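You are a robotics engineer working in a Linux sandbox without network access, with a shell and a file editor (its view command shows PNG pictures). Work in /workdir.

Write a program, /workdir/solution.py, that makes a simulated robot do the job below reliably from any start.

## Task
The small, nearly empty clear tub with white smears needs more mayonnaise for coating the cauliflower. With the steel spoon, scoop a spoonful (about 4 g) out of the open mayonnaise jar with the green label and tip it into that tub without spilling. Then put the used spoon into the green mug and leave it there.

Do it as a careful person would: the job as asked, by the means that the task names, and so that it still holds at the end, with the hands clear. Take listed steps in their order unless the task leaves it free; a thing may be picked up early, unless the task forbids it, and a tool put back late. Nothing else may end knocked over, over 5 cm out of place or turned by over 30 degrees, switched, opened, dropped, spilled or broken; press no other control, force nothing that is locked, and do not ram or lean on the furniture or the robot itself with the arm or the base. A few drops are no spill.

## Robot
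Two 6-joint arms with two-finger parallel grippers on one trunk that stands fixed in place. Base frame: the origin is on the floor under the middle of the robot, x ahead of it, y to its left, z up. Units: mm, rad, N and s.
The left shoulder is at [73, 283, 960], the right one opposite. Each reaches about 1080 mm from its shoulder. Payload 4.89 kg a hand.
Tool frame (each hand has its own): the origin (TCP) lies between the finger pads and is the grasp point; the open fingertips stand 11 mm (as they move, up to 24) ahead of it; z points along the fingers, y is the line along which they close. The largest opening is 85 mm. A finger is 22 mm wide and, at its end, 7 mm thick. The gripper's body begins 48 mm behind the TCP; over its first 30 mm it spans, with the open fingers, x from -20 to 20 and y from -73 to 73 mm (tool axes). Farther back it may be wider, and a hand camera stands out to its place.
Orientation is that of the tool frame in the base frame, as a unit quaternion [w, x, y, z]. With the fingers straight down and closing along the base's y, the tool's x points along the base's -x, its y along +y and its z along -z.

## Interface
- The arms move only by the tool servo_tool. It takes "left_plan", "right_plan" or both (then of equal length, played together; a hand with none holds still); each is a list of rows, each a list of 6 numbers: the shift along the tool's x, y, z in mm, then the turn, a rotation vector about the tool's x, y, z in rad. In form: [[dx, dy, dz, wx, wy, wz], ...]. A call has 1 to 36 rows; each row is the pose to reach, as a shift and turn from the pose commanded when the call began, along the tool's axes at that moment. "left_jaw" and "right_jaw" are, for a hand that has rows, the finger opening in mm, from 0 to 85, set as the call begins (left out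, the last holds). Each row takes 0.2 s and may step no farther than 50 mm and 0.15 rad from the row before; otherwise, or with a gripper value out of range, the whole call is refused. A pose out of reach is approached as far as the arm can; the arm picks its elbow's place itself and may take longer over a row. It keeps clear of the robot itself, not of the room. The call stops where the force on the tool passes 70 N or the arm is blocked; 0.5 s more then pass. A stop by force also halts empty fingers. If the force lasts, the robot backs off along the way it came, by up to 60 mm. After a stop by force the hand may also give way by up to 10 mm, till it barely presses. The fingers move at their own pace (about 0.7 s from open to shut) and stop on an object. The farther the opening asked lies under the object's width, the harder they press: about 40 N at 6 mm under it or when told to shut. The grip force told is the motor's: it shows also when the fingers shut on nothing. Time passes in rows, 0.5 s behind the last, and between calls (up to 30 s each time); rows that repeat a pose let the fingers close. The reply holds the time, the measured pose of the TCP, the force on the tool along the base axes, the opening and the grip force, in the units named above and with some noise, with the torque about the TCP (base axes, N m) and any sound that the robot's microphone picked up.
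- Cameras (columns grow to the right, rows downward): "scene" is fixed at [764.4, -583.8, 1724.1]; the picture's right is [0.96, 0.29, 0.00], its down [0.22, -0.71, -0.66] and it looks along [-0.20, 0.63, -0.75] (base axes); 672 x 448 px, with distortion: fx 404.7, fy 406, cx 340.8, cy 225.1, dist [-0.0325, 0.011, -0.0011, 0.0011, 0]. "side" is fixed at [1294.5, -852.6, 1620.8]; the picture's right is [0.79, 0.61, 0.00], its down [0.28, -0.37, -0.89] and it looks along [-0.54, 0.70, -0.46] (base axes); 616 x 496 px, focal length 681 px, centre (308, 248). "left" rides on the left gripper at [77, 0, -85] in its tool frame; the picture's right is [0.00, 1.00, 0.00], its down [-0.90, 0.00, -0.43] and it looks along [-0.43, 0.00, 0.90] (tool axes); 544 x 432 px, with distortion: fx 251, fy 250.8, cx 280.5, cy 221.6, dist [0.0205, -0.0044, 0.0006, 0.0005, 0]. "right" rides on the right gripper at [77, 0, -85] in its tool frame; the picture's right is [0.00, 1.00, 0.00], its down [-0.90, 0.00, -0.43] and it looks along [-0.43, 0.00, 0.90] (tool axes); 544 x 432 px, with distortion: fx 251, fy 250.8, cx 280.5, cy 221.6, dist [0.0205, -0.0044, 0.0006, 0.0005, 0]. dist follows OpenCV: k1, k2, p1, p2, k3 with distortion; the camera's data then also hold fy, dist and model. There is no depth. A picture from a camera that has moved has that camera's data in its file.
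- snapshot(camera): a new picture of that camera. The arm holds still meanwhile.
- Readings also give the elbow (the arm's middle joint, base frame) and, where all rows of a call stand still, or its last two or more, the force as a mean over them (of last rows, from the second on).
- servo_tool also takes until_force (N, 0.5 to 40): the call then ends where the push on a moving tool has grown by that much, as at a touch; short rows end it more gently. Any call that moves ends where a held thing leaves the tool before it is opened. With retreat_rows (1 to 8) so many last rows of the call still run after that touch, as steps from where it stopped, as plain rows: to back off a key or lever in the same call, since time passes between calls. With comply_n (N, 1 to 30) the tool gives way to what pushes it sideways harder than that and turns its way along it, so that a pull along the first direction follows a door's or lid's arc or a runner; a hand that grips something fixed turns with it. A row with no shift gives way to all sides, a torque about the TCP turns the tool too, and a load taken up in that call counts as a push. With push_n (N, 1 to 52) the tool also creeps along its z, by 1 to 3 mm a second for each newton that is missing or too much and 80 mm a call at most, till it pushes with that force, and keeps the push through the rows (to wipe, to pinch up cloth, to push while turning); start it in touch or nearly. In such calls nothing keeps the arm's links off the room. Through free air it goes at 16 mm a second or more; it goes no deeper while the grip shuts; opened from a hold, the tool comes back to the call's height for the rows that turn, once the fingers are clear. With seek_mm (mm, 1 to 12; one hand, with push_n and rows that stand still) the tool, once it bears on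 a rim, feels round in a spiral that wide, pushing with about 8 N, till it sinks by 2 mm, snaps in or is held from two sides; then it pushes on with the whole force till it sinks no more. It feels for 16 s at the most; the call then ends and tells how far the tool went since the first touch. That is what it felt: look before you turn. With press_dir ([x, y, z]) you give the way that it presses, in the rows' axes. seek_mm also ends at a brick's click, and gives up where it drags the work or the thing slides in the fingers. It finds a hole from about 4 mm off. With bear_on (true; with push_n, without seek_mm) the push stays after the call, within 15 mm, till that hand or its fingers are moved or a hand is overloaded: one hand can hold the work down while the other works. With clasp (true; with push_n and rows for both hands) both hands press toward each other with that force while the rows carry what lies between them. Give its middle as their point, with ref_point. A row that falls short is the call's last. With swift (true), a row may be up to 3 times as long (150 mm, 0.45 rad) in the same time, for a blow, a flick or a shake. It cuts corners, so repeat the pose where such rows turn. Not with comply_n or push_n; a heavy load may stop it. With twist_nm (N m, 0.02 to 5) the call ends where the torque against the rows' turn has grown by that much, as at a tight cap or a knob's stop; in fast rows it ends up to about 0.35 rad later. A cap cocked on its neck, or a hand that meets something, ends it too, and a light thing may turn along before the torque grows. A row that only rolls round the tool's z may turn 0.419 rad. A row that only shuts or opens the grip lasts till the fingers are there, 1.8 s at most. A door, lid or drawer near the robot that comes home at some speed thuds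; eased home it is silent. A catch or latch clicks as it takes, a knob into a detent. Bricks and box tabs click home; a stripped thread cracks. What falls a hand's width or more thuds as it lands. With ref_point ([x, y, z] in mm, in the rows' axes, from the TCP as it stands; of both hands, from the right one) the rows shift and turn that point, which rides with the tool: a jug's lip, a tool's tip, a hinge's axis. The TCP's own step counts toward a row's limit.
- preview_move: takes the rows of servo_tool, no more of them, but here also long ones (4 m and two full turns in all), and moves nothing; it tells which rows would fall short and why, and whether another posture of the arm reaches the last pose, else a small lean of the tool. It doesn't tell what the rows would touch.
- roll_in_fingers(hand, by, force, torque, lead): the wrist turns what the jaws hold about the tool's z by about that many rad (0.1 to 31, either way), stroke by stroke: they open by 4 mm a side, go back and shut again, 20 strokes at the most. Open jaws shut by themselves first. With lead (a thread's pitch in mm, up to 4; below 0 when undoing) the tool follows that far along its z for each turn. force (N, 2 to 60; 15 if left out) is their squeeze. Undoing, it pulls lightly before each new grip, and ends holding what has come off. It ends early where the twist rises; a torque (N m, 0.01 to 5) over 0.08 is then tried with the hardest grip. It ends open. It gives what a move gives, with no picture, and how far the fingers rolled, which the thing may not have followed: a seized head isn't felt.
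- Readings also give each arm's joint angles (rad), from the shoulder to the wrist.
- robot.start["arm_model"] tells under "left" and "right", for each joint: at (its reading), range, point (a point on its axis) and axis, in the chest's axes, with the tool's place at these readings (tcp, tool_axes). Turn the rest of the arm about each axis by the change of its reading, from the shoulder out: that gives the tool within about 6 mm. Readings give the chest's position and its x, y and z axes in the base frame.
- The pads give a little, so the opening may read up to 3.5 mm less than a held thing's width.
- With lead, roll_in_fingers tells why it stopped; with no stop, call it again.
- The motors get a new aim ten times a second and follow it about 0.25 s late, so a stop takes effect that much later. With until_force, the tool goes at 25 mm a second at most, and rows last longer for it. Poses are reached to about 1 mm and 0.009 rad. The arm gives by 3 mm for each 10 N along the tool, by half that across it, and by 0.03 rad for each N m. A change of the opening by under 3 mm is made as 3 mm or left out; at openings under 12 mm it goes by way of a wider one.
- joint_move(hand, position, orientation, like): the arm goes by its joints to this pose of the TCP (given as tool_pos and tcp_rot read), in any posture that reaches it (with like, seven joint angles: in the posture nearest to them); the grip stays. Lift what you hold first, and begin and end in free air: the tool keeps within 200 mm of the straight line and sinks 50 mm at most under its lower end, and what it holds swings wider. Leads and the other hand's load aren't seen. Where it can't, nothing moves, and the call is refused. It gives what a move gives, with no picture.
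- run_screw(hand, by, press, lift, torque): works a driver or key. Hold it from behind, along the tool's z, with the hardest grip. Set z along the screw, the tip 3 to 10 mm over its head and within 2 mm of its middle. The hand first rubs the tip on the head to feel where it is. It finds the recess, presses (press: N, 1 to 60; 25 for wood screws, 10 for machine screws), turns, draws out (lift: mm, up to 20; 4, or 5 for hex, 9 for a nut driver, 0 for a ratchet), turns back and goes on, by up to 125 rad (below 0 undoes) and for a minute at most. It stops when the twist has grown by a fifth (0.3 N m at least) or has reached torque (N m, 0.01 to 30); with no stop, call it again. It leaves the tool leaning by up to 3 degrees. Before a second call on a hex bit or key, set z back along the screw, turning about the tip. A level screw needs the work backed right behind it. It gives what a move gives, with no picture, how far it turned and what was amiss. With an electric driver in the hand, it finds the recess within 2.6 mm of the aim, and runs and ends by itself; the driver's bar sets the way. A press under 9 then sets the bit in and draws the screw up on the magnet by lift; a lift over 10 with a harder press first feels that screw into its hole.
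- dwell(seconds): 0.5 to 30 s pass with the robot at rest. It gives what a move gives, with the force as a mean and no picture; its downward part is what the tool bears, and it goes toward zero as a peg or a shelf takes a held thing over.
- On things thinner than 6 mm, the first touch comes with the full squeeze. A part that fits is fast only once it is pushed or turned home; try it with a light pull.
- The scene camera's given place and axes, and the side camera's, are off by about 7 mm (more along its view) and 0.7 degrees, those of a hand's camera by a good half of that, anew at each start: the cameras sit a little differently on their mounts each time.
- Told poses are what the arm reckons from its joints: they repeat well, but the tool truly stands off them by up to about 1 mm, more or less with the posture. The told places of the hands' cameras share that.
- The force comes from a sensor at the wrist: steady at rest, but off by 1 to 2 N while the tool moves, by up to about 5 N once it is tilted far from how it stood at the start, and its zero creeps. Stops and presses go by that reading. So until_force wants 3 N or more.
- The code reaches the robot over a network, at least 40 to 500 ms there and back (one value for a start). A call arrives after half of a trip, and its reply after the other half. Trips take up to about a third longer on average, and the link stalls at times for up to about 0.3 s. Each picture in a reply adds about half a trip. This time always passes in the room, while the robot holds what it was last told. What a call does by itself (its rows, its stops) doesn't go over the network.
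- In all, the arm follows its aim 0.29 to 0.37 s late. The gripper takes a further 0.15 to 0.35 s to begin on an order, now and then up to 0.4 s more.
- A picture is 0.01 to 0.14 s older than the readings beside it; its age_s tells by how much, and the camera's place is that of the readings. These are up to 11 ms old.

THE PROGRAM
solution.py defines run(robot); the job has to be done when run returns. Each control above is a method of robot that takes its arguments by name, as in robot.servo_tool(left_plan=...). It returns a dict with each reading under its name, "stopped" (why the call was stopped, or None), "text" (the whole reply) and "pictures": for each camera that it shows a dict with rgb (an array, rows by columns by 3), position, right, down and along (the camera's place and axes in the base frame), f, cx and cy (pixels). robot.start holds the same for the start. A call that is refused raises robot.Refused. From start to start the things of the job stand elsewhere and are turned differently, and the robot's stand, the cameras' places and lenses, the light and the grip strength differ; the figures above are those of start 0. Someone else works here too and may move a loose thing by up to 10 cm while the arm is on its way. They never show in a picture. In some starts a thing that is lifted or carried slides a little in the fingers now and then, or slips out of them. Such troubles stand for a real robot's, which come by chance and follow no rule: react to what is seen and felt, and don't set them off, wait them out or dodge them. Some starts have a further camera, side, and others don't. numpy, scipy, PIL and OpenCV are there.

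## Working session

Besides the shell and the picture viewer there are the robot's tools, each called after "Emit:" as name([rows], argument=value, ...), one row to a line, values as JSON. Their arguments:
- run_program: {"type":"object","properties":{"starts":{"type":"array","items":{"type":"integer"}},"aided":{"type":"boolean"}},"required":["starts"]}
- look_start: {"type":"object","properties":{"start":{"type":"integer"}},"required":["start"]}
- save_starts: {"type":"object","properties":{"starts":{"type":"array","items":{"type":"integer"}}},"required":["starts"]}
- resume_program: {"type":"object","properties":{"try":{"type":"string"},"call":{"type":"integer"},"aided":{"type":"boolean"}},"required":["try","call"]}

Start 0 reads:
clock: 0.0
left_tool_pos: [458.5, 322.8, 1268.1]
left_tcp_rot: [0.0, 0.0, 1.0, 0.0]
left_ft_force: [0.0, 0.0, 0.0]
left_torque: [0.0, 0.0, 0.0]
left_opening: 85.2
left_grasp_force: 0.0
left_joint angles: [-0.094, -0.192, 0.0, 1.417, 1.225, 1.571, -0.094]
left_elbow: [-20.1, 405.1, 1377.0]
right_tool_pos: [380.9, -73.6, 1211.0]
right_tcp_rot: [0.0, 0.0, 1.0, 0.0]
right_ft_force: [0.0, 0.0, 0.0]
right_torque: [0.0, 0.0, 0.0]
right_opening: 85.2
right_grasp_force: 0.1
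right_joint angles: [0.536, -0.077, 0.0, 1.471, 1.393, 1.571, 0.536]
right_elbow: [27.9, -431.1, 1384.0]
chest position: [-0.0, 0.1, 959.9]
chest axes: [[1.0, 0.0, 0.0], [0.0, 1.0, 0.0], [0.0, 0.0, 1.0]]
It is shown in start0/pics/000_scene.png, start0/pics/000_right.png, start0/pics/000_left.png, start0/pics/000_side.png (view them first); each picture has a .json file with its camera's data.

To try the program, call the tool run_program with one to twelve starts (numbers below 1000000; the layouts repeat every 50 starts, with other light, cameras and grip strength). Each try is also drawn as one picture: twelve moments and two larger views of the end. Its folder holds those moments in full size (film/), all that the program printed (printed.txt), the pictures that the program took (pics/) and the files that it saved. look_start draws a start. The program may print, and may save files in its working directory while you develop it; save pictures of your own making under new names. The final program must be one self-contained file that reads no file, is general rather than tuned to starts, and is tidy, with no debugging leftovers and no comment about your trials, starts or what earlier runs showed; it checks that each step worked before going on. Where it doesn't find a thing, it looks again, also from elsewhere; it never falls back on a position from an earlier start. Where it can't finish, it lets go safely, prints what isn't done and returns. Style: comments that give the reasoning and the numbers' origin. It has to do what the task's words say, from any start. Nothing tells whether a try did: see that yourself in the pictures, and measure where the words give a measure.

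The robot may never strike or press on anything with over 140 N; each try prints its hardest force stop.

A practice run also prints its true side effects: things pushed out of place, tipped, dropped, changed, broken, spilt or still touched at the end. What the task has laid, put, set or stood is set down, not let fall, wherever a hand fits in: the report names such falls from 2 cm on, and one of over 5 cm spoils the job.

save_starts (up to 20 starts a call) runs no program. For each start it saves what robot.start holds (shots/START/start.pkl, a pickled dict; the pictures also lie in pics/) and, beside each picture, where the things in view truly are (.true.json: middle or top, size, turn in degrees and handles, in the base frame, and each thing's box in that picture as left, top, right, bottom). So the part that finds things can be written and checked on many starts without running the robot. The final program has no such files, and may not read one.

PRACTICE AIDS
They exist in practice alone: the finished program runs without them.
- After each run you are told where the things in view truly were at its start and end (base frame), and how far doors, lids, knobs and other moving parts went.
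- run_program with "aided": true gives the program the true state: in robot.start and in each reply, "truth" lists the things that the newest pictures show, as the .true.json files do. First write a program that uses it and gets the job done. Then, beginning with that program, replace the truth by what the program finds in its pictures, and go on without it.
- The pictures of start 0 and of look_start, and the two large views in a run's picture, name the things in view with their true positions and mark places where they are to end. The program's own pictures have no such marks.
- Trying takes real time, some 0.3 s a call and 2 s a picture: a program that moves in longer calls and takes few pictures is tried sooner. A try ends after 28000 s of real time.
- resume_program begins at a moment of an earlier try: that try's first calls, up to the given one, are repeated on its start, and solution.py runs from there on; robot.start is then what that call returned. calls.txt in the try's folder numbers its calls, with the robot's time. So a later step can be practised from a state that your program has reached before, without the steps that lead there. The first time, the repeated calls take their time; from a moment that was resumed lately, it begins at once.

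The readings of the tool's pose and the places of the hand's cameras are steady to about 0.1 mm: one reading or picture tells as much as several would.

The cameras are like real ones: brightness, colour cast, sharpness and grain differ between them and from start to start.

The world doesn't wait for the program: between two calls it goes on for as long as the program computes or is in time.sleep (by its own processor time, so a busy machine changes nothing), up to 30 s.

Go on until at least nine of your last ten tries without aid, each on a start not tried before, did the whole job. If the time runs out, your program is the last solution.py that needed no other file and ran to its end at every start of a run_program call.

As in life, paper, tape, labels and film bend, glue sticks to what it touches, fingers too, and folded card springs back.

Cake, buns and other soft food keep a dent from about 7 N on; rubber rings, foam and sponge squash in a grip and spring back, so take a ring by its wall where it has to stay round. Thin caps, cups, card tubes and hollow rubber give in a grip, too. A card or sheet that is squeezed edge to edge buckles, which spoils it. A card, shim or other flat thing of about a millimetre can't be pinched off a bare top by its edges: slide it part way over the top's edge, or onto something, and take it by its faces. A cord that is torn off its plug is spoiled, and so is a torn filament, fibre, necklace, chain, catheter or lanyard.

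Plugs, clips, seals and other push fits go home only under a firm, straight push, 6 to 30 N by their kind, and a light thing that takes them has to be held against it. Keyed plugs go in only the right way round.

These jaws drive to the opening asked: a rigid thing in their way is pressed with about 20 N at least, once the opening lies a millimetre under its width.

```bash
cd /workdir; ls -laR . | head -50; cat start0/pics/*.json; nproc; free -g; python3 -V; pip list 2>/dev/null
```

```text
.:
total 16
drwxr-xr-x  4 agent agent 4096 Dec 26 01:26 .
drwxr-xr-x 22 root  root  4096 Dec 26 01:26 ..
drwxr-xr-x  2 agent agent 4096 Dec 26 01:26 pics
drwxr-xr-x  3 agent agent 4096 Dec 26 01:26 start0

./pics:
total 8
drwxr-xr-x 2 agent agent 4096 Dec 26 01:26 .
drwxr-xr-x 4 agent agent 4096 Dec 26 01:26 ..

./start0:
total 12
drwxr-xr-x 3 agent agent 4096 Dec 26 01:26 .
drwxr-xr-x 4 agent agent 4096 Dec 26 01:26 ..
drwxr-xr-x 2 agent agent 4096 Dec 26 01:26 pics

./start0/pics:
total 1656
drwxr-xr-x 2 agent agent   4096 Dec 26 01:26 .
drwxr-xr-x 3 agent agent   4096 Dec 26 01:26 ..
-rw-r--r-- 1 agent agent    271 Jan  1  1970 000_left.json
-rw-r--r-- 1 agent agent 307601 Jan  1  1970 000_left.png
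-rw-r--r-- 1 agent agent    271 Jan  1  1970 000_right.json
-rw-r--r-- 1 agent agent 376625 Jan  1  1970 000_right.png
-rw-r--r-- 1 agent agent    273 Jan  1  1970 000_scene.json
-rw-r--r-- 1 agent agent 452391 Jan  1  1970 000_scene.png
-rw-r--r-- 1 agent agent    195 Jan  1  1970 000_side.json
-rw-r--r-- 1 agent agent 525765 Jan  1  1970 000_side.png
{"position": [381.6, 322.9, 1352.8], "right": [-0.0005, 1.0, 0.0001], "down": [0.9021, 0.0004, 0.4316], "along": [0.4316, 0.0002, -0.9021], "f": 251.0, "cx": 280.5, "cy": 221.6, "fy": 250.8, "dist": [0.0205, -0.0044, 0.0006, 0.0005, 0], "model": "radial", "age_s": 0.052}{"position": [304.0, -73.3, 1295.3], "right": [0.0004, 1.0, 0.0005], "down": [0.9022, -0.0006, 0.4313], "along": [0.4313, 0.0002, -0.9022], "f": 251.0, "cx": 280.5, "cy": 221.6, "fy": 250.8, "dist": [0.0205, -0.0044, 0.0006, 0.0005, 0], "model": "radial", "age_s": 0.032}{"position": [764.4, -583.8, 1724.1], "right": [0.9556, 0.2948, 0.0], "down": [0.2203, -0.7142, -0.6643], "along": [-0.1958, 0.6348, -0.7475], "f": 404.7, "cx": 340.8, "cy": 225.1, "fy": 406.0, "dist": [-0.0325, 0.011, -0.0011, 0.0011, 0], "model": "radial", "age_s": 0.04}{"position": [1294.5, -852.6, 1620.8], "right": [0.7914, 0.6114, 0.0], "down": [0.2825, -0.3656, -0.8869], "along": [-0.5422, 0.7018, -0.462], "f": 681.4, "cx": 308.0, "cy": 248.0, "age_s": 0.05}2
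               total        used        free      shared  buff/cache   available
Mem:               3           0           3           0           0           3
Swap:              0           0           0
Python 3.13.15
```

View /workdir/start0/pics/000_scene.png

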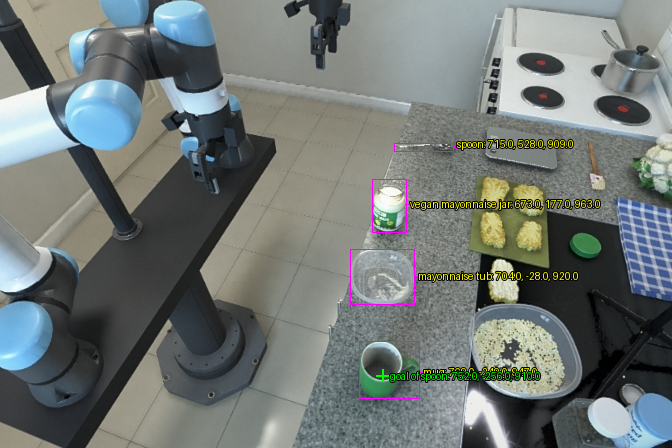

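View /workdir/start0/pics/000_right.png

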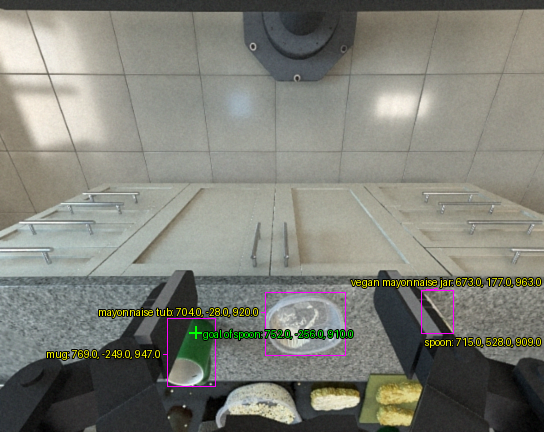

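View /workdir/start0/pics/000_left.png

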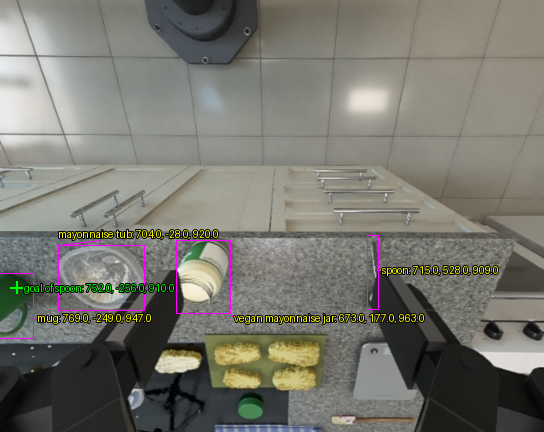

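View /workdir/start0/pics/000_side.png

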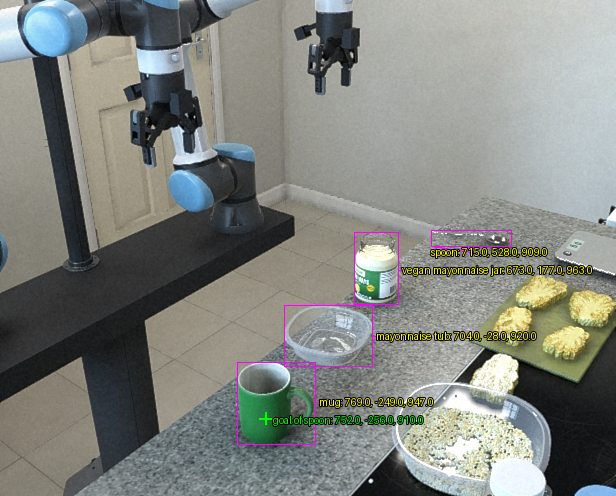

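Emit:
save_starts(starts=[0,1,2,3,4,5,6,7,8,9,10,11,12,13,14,15,16,17,18,19])

```text
shots/0: start.pkl, pics/000_scene.true.json, pics/000_right.true.json, pics/000_left.true.json, pics/000_side.true.json
shots/1: start.pkl, pics/000_scene.true.json, pics/000_right.true.json, pics/000_left.true.json, pics/000_side.true.json
shots/2: start.pkl, pics/000_scene.true.json, pics/000_right.true.json, pics/000_left.true.json, pics/000_side.true.json
shots/3: start.pkl, pics/000_scene.true.json, pics/000_right.true.json, pics/000_left.true.json, pics/000_side.true.json
shots/4: start.pkl, pics/000_scene.true.json, pics/000_right.true.json, pics/000_left.true.json, pics/000_side.true.json
shots/5: start.pkl, pics/000_scene.true.json, pics/000_right.true.json, pics/000_left.true.json, pics/000_side.true.json
shots/6: start.pkl, pics/000_scene.true.json, pics/000_right.true.json, pics/000_left.true.json, pics/000_side.true.json
shots/7: start.pkl, pics/000_scene.true.json, pics/000_right.true.json, pics/000_left.true.json, pics/000_side.true.json
shots/8: start.pkl, pics/000_scene.true.json, pics/000_right.true.json, pics/000_left.true.json, pics/000_side.true.json
shots/9: start.pkl, pics/000_scene.true.json, pics/000_right.true.json, pics/000_left.true.json, pics/000_side.true.json
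shots/10: start.pkl, pics/000_scene.true.json, pics/000_right.true.json, pics/000_left.true.json, pics/000_side.true.json
shots/11: start.pkl, pics/000_scene.true.json, pics/000_right.true.json, pics/000_left.true.json, pics/000_side.true.json
shots/12: start.pkl, pics/000_scene.true.json, pics/000_right.true.json, pics/000_left.true.json, pics/000_side.true.json
shots/13: start.pkl, pics/000_scene.true.json, pics/000_right.true.json, pics/000_left.true.json, pics/000_side.true.json
shots/14: start.pkl, pics/000_scene.true.json, pics/000_right.true.json, pics/000_left.true.json, pics/000_side.true.json
shots/15: start.pkl, pics/000_scene.true.json, pics/000_right.true.json, pics/000_left.true.json, pics/000_side.true.json
shots/16: start.pkl, pics/000_scene.true.json, pics/000_right.true.json, pics/000_left.true.json, pics/000_side.true.json
shots/17: start.pkl, pics/000_scene.true.json, pics/000_right.true.json, pics/000_left.true.json, pics/000_side.true.json
shots/18: start.pkl, pics/000_scene.true.json, pics/000_right.true.json, pics/000_left.true.json, pics/000_side.true.json
shots/19: start.pkl, pics/000_scene.true.json, pics/000_right.true.json, pics/000_left.true.json, pics/000_side.true.json
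```

```bash
cd /workdir; ls shots/0 shots/0/pics shots/1/pics; cat shots/0/pics/000_scene.true.json; echo; python3 -c "
import pickle
s=pickle.load(open('shots/0/start.pkl','rb'))
for k,v in s.items():
    if k=='pictures':
        for c,p in v.items(): print(c,{a:(b if a!='rgb' else b.shape) for a,b in p.items()})
    else: print(k,repr(v))
"; python3 -c "import cv2,scipy,numpy,PIL;print(cv2.__version__,scipy.__version__,numpy.__version__,PIL.__version__)"; python3 -c "import matplotlib"; python3 -c "import sklearn"
```

```text
shots/0:
pics
start.pkl

shots/0/pics:
000_left.json
000_left.png
000_left.true.json
000_right.json
000_right.png
000_right.true.json
000_scene.json
000_scene.png
000_scene.true.json
000_side.json
000_side.png
000_side.true.json

shots/1/pics:
000_left.json
000_left.png
000_left.true.json
000_right.json
000_right.png
000_right.true.json
000_scene.json
000_scene.png
000_scene.true.json
000_side.json
000_side.png
000_side.true.json
{"time_s": 0.0, "things": [{"name": "spoon", "centre": [715.0, 528.0, 909.0], "size": [189.0, 39.0, 18.0], "yaw": 10.0, "tilt": 0, "foot_top_z": [900.0, 918.0], "handles": [[689.0, 523.0, 908.0]], "box": [394, 143, 453, 151]}, {"name": "vegan mayonnaise jar", "centre": [673.0, 177.0, 963.0], "size": [84.0, 84.0, 126.0], "yaw": -27.0, "tilt": 0, "foot_top_z": [900.0, 1026.0], "box": [372, 179, 406, 232]}, {"name": "mayonnaise tub", "centre": [704.0, -28.0, 920.0], "size": [152.0, 149.0, 40.0], "yaw": 104.0, "tilt": 0, "foot_top_z": [900.0, 940.0], "box": [350, 249, 414, 304]}, {"name": "mug", "centre": [769.0, -249.0, 947.0], "size": [116.0, 78.0, 95.0], "yaw": 22.0, "tilt": 0, "foot_top_z": [900.0, 995.0], "handles": [[818.0, -230.0, 955.0]], "box": [359, 341, 419, 398]}]}
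stopped None
text 'clock: 0.0\nleft_tool_pos: [458.5, 322.8, 1268.1]\nleft_tcp_rot: [0.0, 0.0, 1.0, 0.0]\nleft_ft_force: [0.0, 0.0, 0.0]\nleft_torque: [0.0, 0.0, 0.0]\nleft_opening: 85.2\nleft_grasp_force: 0.0\nleft_joint angles: [-0.094, -0.192, 0.0, 1.417, 1.225, 1.571, -0.094]\nleft_elbow: [-20.1, 405.1, 1377.0]\nright_tool_pos: [380.9, -73.6, 1211.0]\nright_tcp_rot: [0.0, 0.0, 1.0, 0.0]\nright_ft_force: [0.0, 0.0, 0.0]\nright_torque: [0.0, 0.0, 0.0]\nright_opening: 85.2\nright_grasp_force: 0.1\nright_joint angles: [0.536, -0.077, 0.0, 1.471, 1.393, 1.571, 0.536]\nright_elbow: [27.9, -431.1, 1384.0]\nchest position: [-0.0, 0.1, 959.9]\nchest axes: [[1.0, 0.0, 0.0], [0.0, 1.0, 0.0], [0.0, 0.0, 1.0]]'
clock 0.0
left_tool_pos [458.5, 322.8, 1268.1]
left_tcp_rot [0.0, 0.0, 1.0, 0.0]
left_ft_force [0.0, 0.0, 0.0]
left_torque [0.0, 0.0, 0.0]
left_opening 85.2
left_grasp_force 0.0
left_joint angles [-0.094, -0.192, 0.0, 1.417, 1.225, 1.571, -0.094]
left_elbow [-20.1, 405.1, 1377.0]
right_tool_pos [380.9, -73.6, 1211.0]
right_tcp_rot [0.0, 0.0, 1.0, 0.0]
right_ft_force [0.0, 0.0, 0.0]
right_torque [0.0, 0.0, 0.0]
right_opening 85.2
right_grasp_force 0.1
right_joint angles [0.536, -0.077, 0.0, 1.471, 1.393, 1.571, 0.536]
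right_elbow [27.9, -431.1, 1384.0]
chest position [-0.0, 0.1, 959.9]
chest axes [[1.0, 0.0, 0.0], [0.0, 1.0, 0.0], [0.0, 0.0, 1.0]]
scene {'position': array([ 764.4, -583.8, 1724.1]), 'right': array([0.9556, 0.2948, 0.    ]), 'down': array([ 0.2203, -0.7142, -0.6643]), 'along': array([-0.1958,  0.6348, -0.7475]), 'f': 404.7, 'cx': 340.8, 'cy': 225.1, 'fy': 406.0, 'dist': array([-0.0325,  0.011 , -0.0011,  0.0011,  0.    ]), 'model': 'radial', 'age_s': 0.04, 'rgb': (448, 672, 3)}
right {'position': array([ 304. ,  -73.3, 1295.3]), 'right': array([4.e-04, 1.e+00, 5.e-04]), 'down': array([ 9.022e-01, -6.000e-04,  4.313e-01]), 'along': array([ 4.313e-01,  2.000e-04, -9.022e-01]), 'f': 251.0, 'cx': 280.5, 'cy': 221.6, 'fy': 250.8, 'dist': array([ 0.0205, -0.0044,  0.0006,  0.0005,  0.    ]), 'model': 'radial', 'age_s': 0.032, 'rgb': (432, 544, 3)}
left {'position': array([ 381.6,  322.9, 1352.8]), 'right': array([-5.e-04,  1.e+00,  1.e-04]), 'down': array([9.021e-01, 4.000e-04, 4.316e-01]), 'along': array([ 4.316e-01,  2.000e-04, -9.021e-01]), 'f': 251.0, 'cx': 280.5, 'cy': 221.6, 'fy': 250.8, 'dist': array([ 0.0205, -0.0044,  0.0006,  0.0005,  0.    ]), 'model': 'radial', 'age_s': 0.052, 'rgb': (432, 544, 3)}
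side {'position': array([1294.5, -852.6, 1620.8]), 'right': array([0.7914, 0.6114, 0.    ]), 'down': array([ 0.2825, -0.3656, -0.8869]), 'along': array([-0.5422,  0.7018, -0.462 ]), 'f': 681.4, 'cx': 308.0, 'cy': 248.0, 'age_s': 0.05, 'rgb': (496, 616, 3)}
arm_model {'left': {'at': [-0.0939, -0.19251, 0.0, 1.41668, 1.22487, 1.57062, -0.09338], 'range': [[-2.96706, 2.96706], [-1.65806, 1.95477], [0.0, 0.0], [0.03491, 2.86234], [-1.15192, 4.76475], [-2.96706, 2.96706], [-3.05433, 3.05433]], 'point': [[60.0, 420.0, 0.0], [72.9, 282.6, 0.0], [72.9, 282.6, 0.0], [-20.3, 405.4, 417.1], [346.8, 440.0, 550.3], [358.7, 313.5, 550.3], [458.3, 322.9, 450.4]], 'axis': [[0.0, 0.0, -1.0], [-0.0938, 0.9956, 0.0], [0.0, 0.0, 0.0], [-0.0938, 0.9956, 0.0], [0.0938, -0.9956, 0.0], [0.9956, 0.0938, 0.0006], [-0.0006, 0.0001, 1.0]], 'slides': [False, False, False, False, False, False, False], 'tcp': [458.4, 322.9, 308.3], 'tool_axes': [[-1.0, -0.0006, -0.0006], [-0.0006, 1.0, -0.0001], [0.0006, -0.0001, -1.0]]}, 'right': {'at': [0.53582, -0.07767, 0.0, 1.47044, 1.39347, 1.57062, 0.53617], 'range': [[-2.96706, 2.96706], [-1.65806, 1.95477], [0.0, 0.0], [0.03491, 2.86234], [-1.15192, 4.76475], [-2.96706, 2.96706], [-3.05433, 3.05433]], 'point': [[60.0, -420.0, 0.0], [-10.5, -301.3, 0.0], [-10.5, -301.3, 0.0], [28.1, -430.8, 423.7], [359.8, -233.8, 493.1], [295.0, -124.6, 493.1], [381.0, -73.5, 393.2]], 'axis': [[0.0, 0.0, 1.0], [-0.5106, 0.8598, 0.0], [0.0, 0.0, 0.0], [-0.5106, 0.8598, 0.0], [0.5106, -0.8598, 0.0], [-0.8598, -0.5106, -0.0007], [0.0005, 0.0005, -1.0]], 'slides': [False, False, False, False, False, False, False], 'tcp': [381.1, -73.4, 251.1], 'tool_axes': [[-1.0, 0.0002, -0.0005], [0.0002, 1.0, 0.0005], [0.0005, 0.0005, -1.0]]}}
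4.12.0 1.16.1 2.3.5 12.3.0Traceback (most recent call last):
  File "<string>", line 1, in <module>
    import matplotlib
ModuleNotFoundError: No module named 'matplotlib'
Traceback (most recent call last):
  File "<string>", line 1, in <module>
    import sklearn
ModuleNotFoundError: No module named 'sklearn'
```

Emit:
save_starts(starts=[20,21,22,23,24,25,26,27,28,29,30,31,32,33,34,35,36,37,38,39])

```text
shots/20: start.pkl, pics/000_scene.true.json, pics/000_right.true.json, pics/000_left.true.json, pics/000_side.true.json
shots/21: start.pkl, pics/000_scene.true.json, pics/000_right.true.json, pics/000_left.true.json, pics/000_side.true.json
shots/22: start.pkl, pics/000_scene.true.json, pics/000_right.true.json, pics/000_left.true.json, pics/000_side.true.json
shots/23: start.pkl, pics/000_scene.true.json, pics/000_right.true.json, pics/000_left.true.json, pics/000_side.true.json
shots/24: start.pkl, pics/000_scene.true.json, pics/000_right.true.json, pics/000_left.true.json, pics/000_side.true.json
shots/25: start.pkl, pics/000_scene.true.json, pics/000_right.true.json, pics/000_left.true.json, pics/000_side.true.json
shots/26: start.pkl, pics/000_scene.true.json, pics/000_right.true.json, pics/000_left.true.json, pics/000_side.true.json
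shots/27: start.pkl, pics/000_scene.true.json, pics/000_right.true.json, pics/000_left.true.json, pics/000_side.true.json
shots/28: start.pkl, pics/000_scene.true.json, pics/000_right.true.json, pics/000_left.true.json, pics/000_side.true.json
shots/29: start.pkl, pics/000_scene.true.json, pics/000_right.true.json, pics/000_left.true.json, pics/000_side.true.json
shots/30: start.pkl, pics/000_scene.true.json, pics/000_right.true.json, pics/000_left.true.json, pics/000_side.true.json
shots/31: start.pkl, pics/000_scene.true.json, pics/000_right.true.json, pics/000_left.true.json, pics/000_side.true.json
shots/32: start.pkl, pics/000_scene.true.json, pics/000_right.true.json, pics/000_left.true.json, pics/000_side.true.json
shots/33: start.pkl, pics/000_scene.true.json, pics/000_right.true.json, pics/000_left.true.json, pics/000_side.true.json
shots/34: start.pkl, pics/000_scene.true.json, pics/000_right.true.json, pics/000_left.true.json, pics/000_side.true.json
shots/35: start.pkl, pics/000_scene.true.json, pics/000_right.true.json, pics/000_left.true.json, pics/000_side.true.json
shots/36: start.pkl, pics/000_scene.true.json, pics/000_right.true.json, pics/000_left.true.json, pics/000_side.true.json
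shots/37: start.pkl, pics/000_scene.true.json, pics/000_right.true.json, pics/000_left.true.json, pics/000_side.true.json
shots/38: start.pkl, pics/000_scene.true.json, pics/000_right.true.json, pics/000_left.true.json, pics/000_side.true.json
shots/39: start.pkl, pics/000_scene.true.json, pics/000_right.true.json, pics/000_left.true.json, pics/000_side.true.json
```

```bash
cd /workdir; mkdir -p tmp; cat > tmp/ls.py <<'E'
import pickle,json,glob,numpy as np,cv2,os
ims=[]
for i in sorted(int(x) for x in os.listdir('shots')):
    s=pickle.load(open(f'shots/{i}/start.pkl','rb'))
    T={}
    for f in glob.glob(f'shots/{i}/pics/*.true.json'):
        for t in json.load(open(f))['things']: T[t['name']]=t
    print(i,list(s['pictures']),s['chest position'],s['left_tool_pos'],s['right_tool_pos'],s['pictures']['scene']['position'],s['pictures']['scene']['rgb'].shape,s['pictures']['left']['rgb'].shape,s['pictures']['left']['f'])
    for n,t in T.items(): print('     ',n,t['centre'],t['size'],t['yaw'],t['foot_top_z'],t.get('handles'))
E
python3 tmp/ls.py | head -110
```

```text
0 ['scene', 'right', 'left', 'side'] [-0.0, 0.1, 959.9] [458.5, 322.8, 1268.1] [380.9, -73.6, 1211.0] [ 764.4 -583.8 1724.1] (448, 672, 3) (432, 544, 3) 251.0
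      spoon [715.0, 528.0, 909.0] [189.0, 39.0, 18.0] 10.0 [900.0, 918.0] [[689.0, 523.0, 908.0]]
      vegan mayonnaise jar [673.0, 177.0, 963.0] [84.0, 84.0, 126.0] -27.0 [900.0, 1026.0] None
      mayonnaise tub [704.0, -28.0, 920.0] [152.0, 149.0, 40.0] 104.0 [900.0, 940.0] None
      mug [769.0, -249.0, 947.0] [116.0, 78.0, 95.0] 22.0 [900.0, 995.0] [[818.0, -230.0, 955.0]]
1 ['scene', 'right', 'left', 'side'] [0.1, -0.1, 960.0] [403.5, 249.9, 1282.1] [367.5, -124.4, 1309.5] [ 601.2 -512.5 1812.3] (448, 672, 3) (432, 544, 3) 251.0
      spoon [750.0, 533.0, 909.0] [189.0, 39.0, 18.0] 27.0 [900.0, 918.0] [[727.0, 521.0, 908.0]]
      vegan mayonnaise jar [679.0, 182.0, 963.0] [84.0, 84.0, 126.0] -55.0 [900.0, 1026.0] None
      mayonnaise tub [716.0, -35.0, 920.0] [152.0, 149.0, 40.0] 88.0 [900.0, 940.0] None
      mug [660.0, -267.0, 947.0] [116.0, 78.0, 95.0] 150.0 [900.0, 995.0] [[614.0, -240.0, 955.0]]
2 ['scene', 'right', 'left', 'side'] [0.1, 0.0, 960.0] [439.5, 178.7, 1254.1] [437.2, -184.9, 1241.4] [  977.6 -1041.8  1741.6] (448, 672, 3) (432, 544, 3) 251.0
      spoon [692.0, 263.0, 909.0] [189.0, 39.0, 18.0] -110.0 [900.0, 918.0] [[701.0, 288.0, 908.0]]
      vegan mayonnaise jar [817.0, 130.0, 963.0] [84.0, 84.0, 126.0] 169.0 [900.0, 1026.0] None
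      mayonnaise tub [749.0, -145.0, 920.0] [152.0, 149.0, 40.0] 144.0 [900.0, 940.0] None
      mug [778.0, -346.0, 947.0] [116.0, 78.0, 95.0] 152.0 [900.0, 995.0] [[731.0, -321.0, 955.0]]
3 ['scene', 'right', 'left', 'side'] [-0.0, -0.2, 960.1] [495.7, 261.4, 1210.1] [439.8, -177.9, 1246.8] [ 968.6 -578.1 1726.8] (448, 672, 3) (432, 544, 3) 251.0
      spoon [722.0, 441.0, 909.0] [189.0, 39.0, 18.0] 177.0 [900.0, 918.0] [[748.0, 440.0, 908.0]]
      vegan mayonnaise jar [636.0, 184.0, 963.0] [84.0, 84.0, 126.0] -31.0 [900.0, 1026.0] None
      mayonnaise tub [692.0, -92.0, 920.0] [152.0, 149.0, 40.0] 111.0 [900.0, 940.0] None
      mug [741.0, -334.0, 947.0] [116.0, 78.0, 95.0] -145.0 [900.0, 995.0] [[697.0, -365.0, 955.0]]
4 ['scene', 'right', 'left', 'side'] [0.1, 0.1, 960.2] [487.4, 278.3, 1240.9] [451.1, -144.6, 1225.9] [ 981.3 -398.2 1796.8] (448, 672, 3) (432, 544, 3) 251.0
      spoon [665.0, 420.0, 909.0] [189.0, 39.0, 18.0] -114.0 [900.0, 918.0] [[676.0, 444.0, 908.0]]
      vegan mayonnaise jar [618.0, 187.0, 963.0] [84.0, 84.0, 126.0] 152.0 [900.0, 1026.0] None
      mayonnaise tub [662.0, -32.0, 920.0] [152.0, 149.0, 40.0] -149.0 [900.0, 940.0] None
      mug [702.0, -283.0, 947.0] [116.0, 78.0, 95.0] -73.0 [900.0, 995.0] [[718.0, -335.0, 955.0]]
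5 ['scene', 'right', 'left', 'side'] [-0.1, -0.1, 959.8] [459.0, 119.8, 1213.4] [417.0, -225.2, 1276.0] [ 692.5 -820.  1623.8] (448, 672, 3) (432, 544, 3) 251.0
      spoon [723.0, 278.0, 909.0] [189.0, 39.0, 18.0] -180.0 [900.0, 918.0] [[749.0, 278.0, 908.0]]
      vegan mayonnaise jar [716.0, 49.0, 963.0] [84.0, 84.0, 126.0] -54.0 [900.0, 1026.0] None
      mayonnaise tub [639.0, -162.0, 920.0] [152.0, 149.0, 40.0] -174.0 [900.0, 940.0] None
      mug [638.0, -404.0, 947.0] [116.0, 78.0, 95.0] -39.0 [900.0, 995.0] [[679.0, -438.0, 955.0]]
6 ['scene', 'right', 'left', 'side'] [-0.0, -0.2, 959.9] [461.3, 318.9, 1268.7] [367.6, -123.8, 1283.2] [1291.7   99.4 1743. ] (448, 672, 3) (432, 544, 3) 251.0
      spoon [712.0, 533.0, 909.0] [189.0, 39.0, 18.0] 165.0 [900.0, 918.0] [[738.0, 526.0, 908.0]]
      vegan mayonnaise jar [669.0, 114.0, 963.0] [84.0, 84.0, 126.0] 0.0 [900.0, 1026.0] None
      mayonnaise tub [737.0, -27.0, 920.0] [152.0, 149.0, 40.0] 84.0 [900.0, 940.0] None
      mug [750.0, -209.0, 947.0] [116.0, 78.0, 95.0] 144.0 [900.0, 995.0] [[706.0, -177.0, 955.0]]
7 ['scene', 'right', 'left', 'side'] [-0.1, -0.1, 959.9] [390.9, 268.7, 1292.4] [371.3, -113.1, 1313.4] [-252.3  682.  1901.9] (448, 672, 3) (432, 544, 3) 251.0
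      spoon [631.0, 445.0, 909.0] [189.0, 39.0, 18.0] 97.0 [900.0, 918.0] [[634.0, 419.0, 908.0]]
      vegan mayonnaise jar [661.0, 238.0, 963.0] [84.0, 84.0, 126.0] -132.0 [900.0, 1026.0] None
      mayonnaise tub [651.0, -16.0, 920.0] [152.0, 149.0, 40.0] 98.0 [900.0, 940.0] None
      mug [678.0, -223.0, 947.0] [116.0, 78.0, 95.0] -94.0 [900.0, 995.0] [[674.0, -276.0, 955.0]]
8 ['scene', 'right', 'left', 'side'] [0.1, 0.0, 960.0] [373.4, 104.7, 1242.7] [441.8, -172.3, 1225.3] [ 699.5 -513.3 1843.4] (448, 672, 3) (432, 544, 3) 251.0
      spoon [655.0, 346.0, 909.0] [189.0, 39.0, 18.0] 138.0 [900.0, 918.0] [[674.0, 328.0, 908.0]]
      vegan mayonnaise jar [704.0, 59.0, 963.0] [84.0, 84.0, 126.0] 159.0 [900.0, 1026.0] None
      mayonnaise tub [689.0, -163.0, 920.0] [152.0, 149.0, 40.0] 167.0 [900.0, 940.0] None
      mug [656.0, -364.0, 947.0] [116.0, 78.0, 95.0] -177.0 [900.0, 995.0] [[603.0, -367.0, 955.0]]
9 ['scene', 'right', 'left', 'side'] [-0.0, 0.1, 960.3] [356.3, 153.4, 1305.3] [449.4, -151.2, 1237.0] [ 798.  -548.1 1766.6] (448, 672, 3) (432, 544, 3) 251.0
      spoon [709.0, 207.0, 909.0] [189.0, 39.0, 18.0] 92.0 [900.0, 918.0] [[710.0, 181.0, 908.0]]
      vegan mayonnaise jar [821.0, 168.0, 963.0] [84.0, 84.0, 126.0] 175.0 [900.0, 1026.0] None
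      mayonnaise tub [731.0, -11.0, 920.0] [152.0, 149.0, 40.0] -149.0 [900.0, 940.0] None
      mug [695.0, -326.0, 947.0] [116.0, 78.0, 95.0] -159.0 [900.0, 995.0] [[645.0, -345.0, 955.0]]
10 ['scene', 'right', 'left', 'side'] [0.0, -0.2, 960.0] [467.7, 308.9, 1268.6] [362.7, -138.9, 1287.7] [1141.1  -33.6 1781.5] (448, 672, 3) (432, 544, 3) 251.0
      spoon [638.0, 428.0, 909.0] [189.0, 39.0, 18.0] -83.0 [900.0, 918.0] [[635.0, 454.0, 908.0]]
      vegan mayonnaise jar [665.0, 159.0, 963.0] [84.0, 84.0, 126.0] 26.0 [900.0, 1026.0] None
      mayonnaise tub [670.0, -18.0, 920.0] [152.0, 149.0, 40.0] 17.0 [900.0, 940.0] None
      mug [628.0, -212.0, 947.0] [116.0, 78.0, 95.0] 122.0 [900.0, 995.0] [[599.0, -166.0, 955.0]]
11 ['scene', 'right', 'left', 'side'] [-0.1, -0.0, 960.0] [437.3, 350.6, 1262.3] [382.0, -69.2, 1217.0] [ 674.3  734.8 1851.5] (448, 672, 3) (432, 544, 3) 251.0
      spoon [752.0, 489.0, 909.0] [189.0, 39.0, 18.0] 113.0 [900.0, 918.0] [[762.0, 465.0, 908.0]]
      vegan mayonnaise jar [722.0, 227.0, 963.0] [84.0, 84.0, 126.0] 77.0 [900.0, 1026.0] None
      mayonnaise tub [651.0, 48.0, 920.0] [152.0, 149.0, 40.0] 1.0 [900.0, 940.0] None
      mug [746.0, -295.0, 947.0] [116.0, 78.0, 95.0] -94.0 [900.0, 995.0] [[741.0, -348.0, 955.0]]
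12 ['scene', 'right', 'left', 'side'] [0.0, -0.1, 959.9] [445.5, 161.4, 1223.5] [350.7, -165.7, 1293.4] [ 852.1 -779.4 1563.1] (448, 672, 3) (432, 544, 3) 251.0
      spoon [689.0, 337.0, 909.0] [189.0, 39.0, 18.0] 96.0 [900.0, 918.0] [[692.0, 311.0, 908.0]]
      vegan mayonnaise jar [659.0, 64.0, 963.0] [84.0, 84.0, 126.0] -173.0 [900.0, 1026.0] None
      mayonnaise tub [721.0, -165.0, 920.0] [152.0, 149.0, 40.0] -159.0 [900.0, 940.0] None
      mug [746.0, -353.0, 947.0] [116.0, 78.0, 95.0] -124.0 [900.0, 995.0] [[716.0, -397.0, 955.0]]
13 ['scene', 'right', 'left', 'side'] [-0.1, 0.1, 960.2] [407.6, 243.0, 1292.1] [370.0, -115.7, 1248.2] [ 726.2 -668.1 1720.4] (448, 672, 3) (432, 544, 3) 251.0
      spoon [799.0, 413.0, 909.0] [189.0, 39.0, 18.0] 98.0 [900.0, 918.0] [[803.0, 387.0, 908.0]]
      vegan mayonnaise jar [750.0, 208.0, 963.0] [84.0, 84.0, 126.0] -49.0 [900.0, 1026.0] None
      mayonnaise tub [731.0, -41.0, 920.0] [152.0, 149.0, 40.0] 83.0 [900.0, 940.0] None
      mug [716.0, -339.0, 947.0] [116.0, 78.0, 95.0] -177.0 [900.0, 995.0] [[663.0, -342.0, 955.0]]
14 ['scene', 'right', 'left', 'side'] [0.1, -0.1, 960.0] [348.5, 170.4, 1301.1] [380.5, -76.5, 1295.3] [ 910.   675.8 1699.8] (448, 672, 3) (432, 544, 3) 251.0
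      spoon [681.0, 430.0, 909.0] [189.0, 39.0, 18.0] 137.0 [900.0, 918.0] [[700.0, 412.0, 908.0]]
      vegan mayonnaise jar [729.0, 143.0, 963.0] [84.0, 84.0, 126.0] 100.0 [900.0, 1026.0] None
      mayonnaise tub [693.0, -26.0, 920.0] [152.0, 149.0, 40.0] 95.0 [900.0, 940.0] None
      mug [666.0, -186.0, 947.0] [116.0, 78.0, 95.0] -6.0 [900.0, 995.0] [[719.0, -192.0, 955.0]]
15 ['scene', 'right', 'left', 'side'] [0.1, -0.1, 959.9] [361.1, 142.1, 1284.3] [412.6, -233.5, 1255.7] [1181.   265.8 1725.8] (448, 672, 3) (432, 544, 3) 251.0
      spoon [788.0, 276.0, 909.0] [189.0, 39.0, 18.0] 124.0 [900.0, 918.0] [[803.0, 254.0, 908.0]]
      vegan mayonnaise jar [799.0, 65.0, 963.0] [84.0, 84.0, 126.0] 156.0 [900.0, 1026.0] None
      mayonnaise tub [713.0, -137.0, 920.0] [152.0, 149.0, 40.0] 82.0 [900.0, 940.0] None
      mug [703.0, -327.0, 947.0] [116.0, 78.0, 95.0] 15.0 [900.0, 995.0] [[755.0, -313.0, 955.0]]
16 ['scene', 'right', 'left', 'side'] [0.1, -0.1, 959.9] [372.7, 106.1, 1305.2] [450.7, -333.4, 1279.1] [1173.1  456.9 1599. ] (448, 672, 3) (432, 544, 3) 251.0
      spoon [711.0, 233.0, 909.0] [189.0, 39.0, 18.0] -116.0 [900.0, 918.0] [[722.0, 257.0, 908.0]]
      vegan mayonnaise jar [696.0, 65.0, 963.0] [84.0, 84.0, 126.0] 125.0 [900.0, 1026.0] None
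      mayonnaise tub [602.0, -222.0, 920.0] [152.0, 149.0, 40.0] -159.0 [900.0, 940.0] None
      mug [754.0, -458.0, 947.0] [116.0, 78.0, 95.0] -165.0 [900.0, 995.0] [[702.0, -472.0, 955.0]]
17 ['scene', 'right', 'left', 'side'] [-0.1, 0.0, 960.1] [345.6, 176.7, 1304.6] [362.2, -139.7, 1276.9] [  11.3  678.2 1610.2] (448, 672, 3) (432, 544, 3) 251.0
      spoon [655.0, 467.0, 909.0] [189.0, 39.0, 18.0] -96.0 [900.0, 918.0] [[658.0, 493.0, 908.0]]
      vegan mayonnaise jar [747.0, 159.0, 963.0] [84.0, 84.0, 126.0] -86.0 [900.0, 1026.0] None
      mayonnaise tub [703.0, -20.0, 920.0] [152.0, 149.0, 40.0] -112.0 [900.0, 940.0] None
      mug [642.0, -238.0, 947.0] [116.0, 78.0, 95.0] 87.0 [900.0, 995.0] [[645.0, -185.0, 955.0]]
18 ['scene', 'right', 'left', 'side'] [0.0, 0.0, 960.1] [471.7, 303.1, 1243.2] [361.6, -141.1, 1309.5] [ 746.9 -434.7 1827.3] (448, 672, 3) (432, 544, 3) 251.0
      spoon [703.0, 443.0, 909.0] [189.0, 39.0, 18.0] -54.0 [900.0, 918.0] [[687.0, 464.0, 908.0]]
      vegan mayonnaise jar [627.0, 149.0, 963.0] [84.0, 84.0, 126.0] 83.0 [900.0, 1026.0] None
      mayonnaise tub [645.0, -75.0, 920.0] [152.0, 149.0, 40.0] -93.0 [900.0, 940.0] None
      mug [598.0, -244.0, 947.0] [116.0, 78.0, 95.0] 135.0 [900.0, 995.0] [[561.0, -206.0, 955.0]]
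19 ['scene', 'right', 'left', 'side'] [0.1, -0.0, 960.2] [394.6, 264.3, 1305.6] [449.8, -150.9, 1216.6] [1097.1 -182.  1730.2] (448, 672, 3) (432, 544, 3) 251.0
      spoon [583.0, 349.0, 909.0] [189.0, 39.0, 18.0] 52.0 [900.0, 918.0] [[567.0, 328.0, 908.0]]
      vegan mayonnaise jar [592.0, 158.0, 963.0] [84.0, 84.0, 126.0] -13.0 [900.0, 1026.0] None
      mayonnaise tub [620.0, -37.0, 920.0] [152.0, 149.0, 40.0] 68.0 [900.0, 940.0] None
      mug [606.0, -251.0, 947.0] [116.0, 78.0, 95.0] -73.0 [900.0, 995.0] [[621.0, -303.0, 955.0]]
20 ['scene', 'right', 'left', 'side'] [-0.0, -0.2, 960.2] [368.9, 120.7, 1274.2] [481.9, -286.1, 1224.4] [ 601.5  662.6 1645.3] (448, 672, 3) (432, 544, 3) 251.0
      spoon [697.0, 273.0, 909.0] [189.0, 39.0, 18.0] -41.0 [900.0, 918.0] [[677.0, 290.0, 908.0]]
      vegan mayonnaise jar [750.0, 97.0, 963.0] [84.0, 84.0, 126.0] -167.0 [900.0, 1026.0] None
      mayonnaise tub [718.0, -165.0, 920.0] [152.0, 149.0, 40.0] 110.0 [900.0, 940.0] None
      mug [658.0, -342.0, 947.0] [116.0, 78.0, 95.0] 7.0 [900.0, 995.0] [[711.0, -335.0, 955.0]]
21 ['scene', 'right', 'left', 'side'] [-0.1, -0.1, 960.0] [366.5, 126.9, 1311.0] [490.9, -270.5, 1218.4] [ 374.3  648.8 1689.6] (448, 672, 3) (432, 544, 3) 251.0
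      spoon [678.0, 255.0, 909.0] [189.0, 39.0, 18.0] 61.0 [900.0, 918.0] [[666.0, 232.0, 908.0]]
      vegan mayonnaise jar [805.0, 152.0, 963.0] [84.0, 84.0, 126.0] -85.0 [900.0, 1026.0] None
      mayonnaise tub [779.0, -147.0, 920.0] [152.0, 149.0, 40.0] -70.0 [900.0, 940.0] None
      mug [873.0, -435.0, 947.0] [116.0, 78.0, 95.0] 95.0 [900.0, 995.0] [[869.0, -382.0, 955.0]]
```

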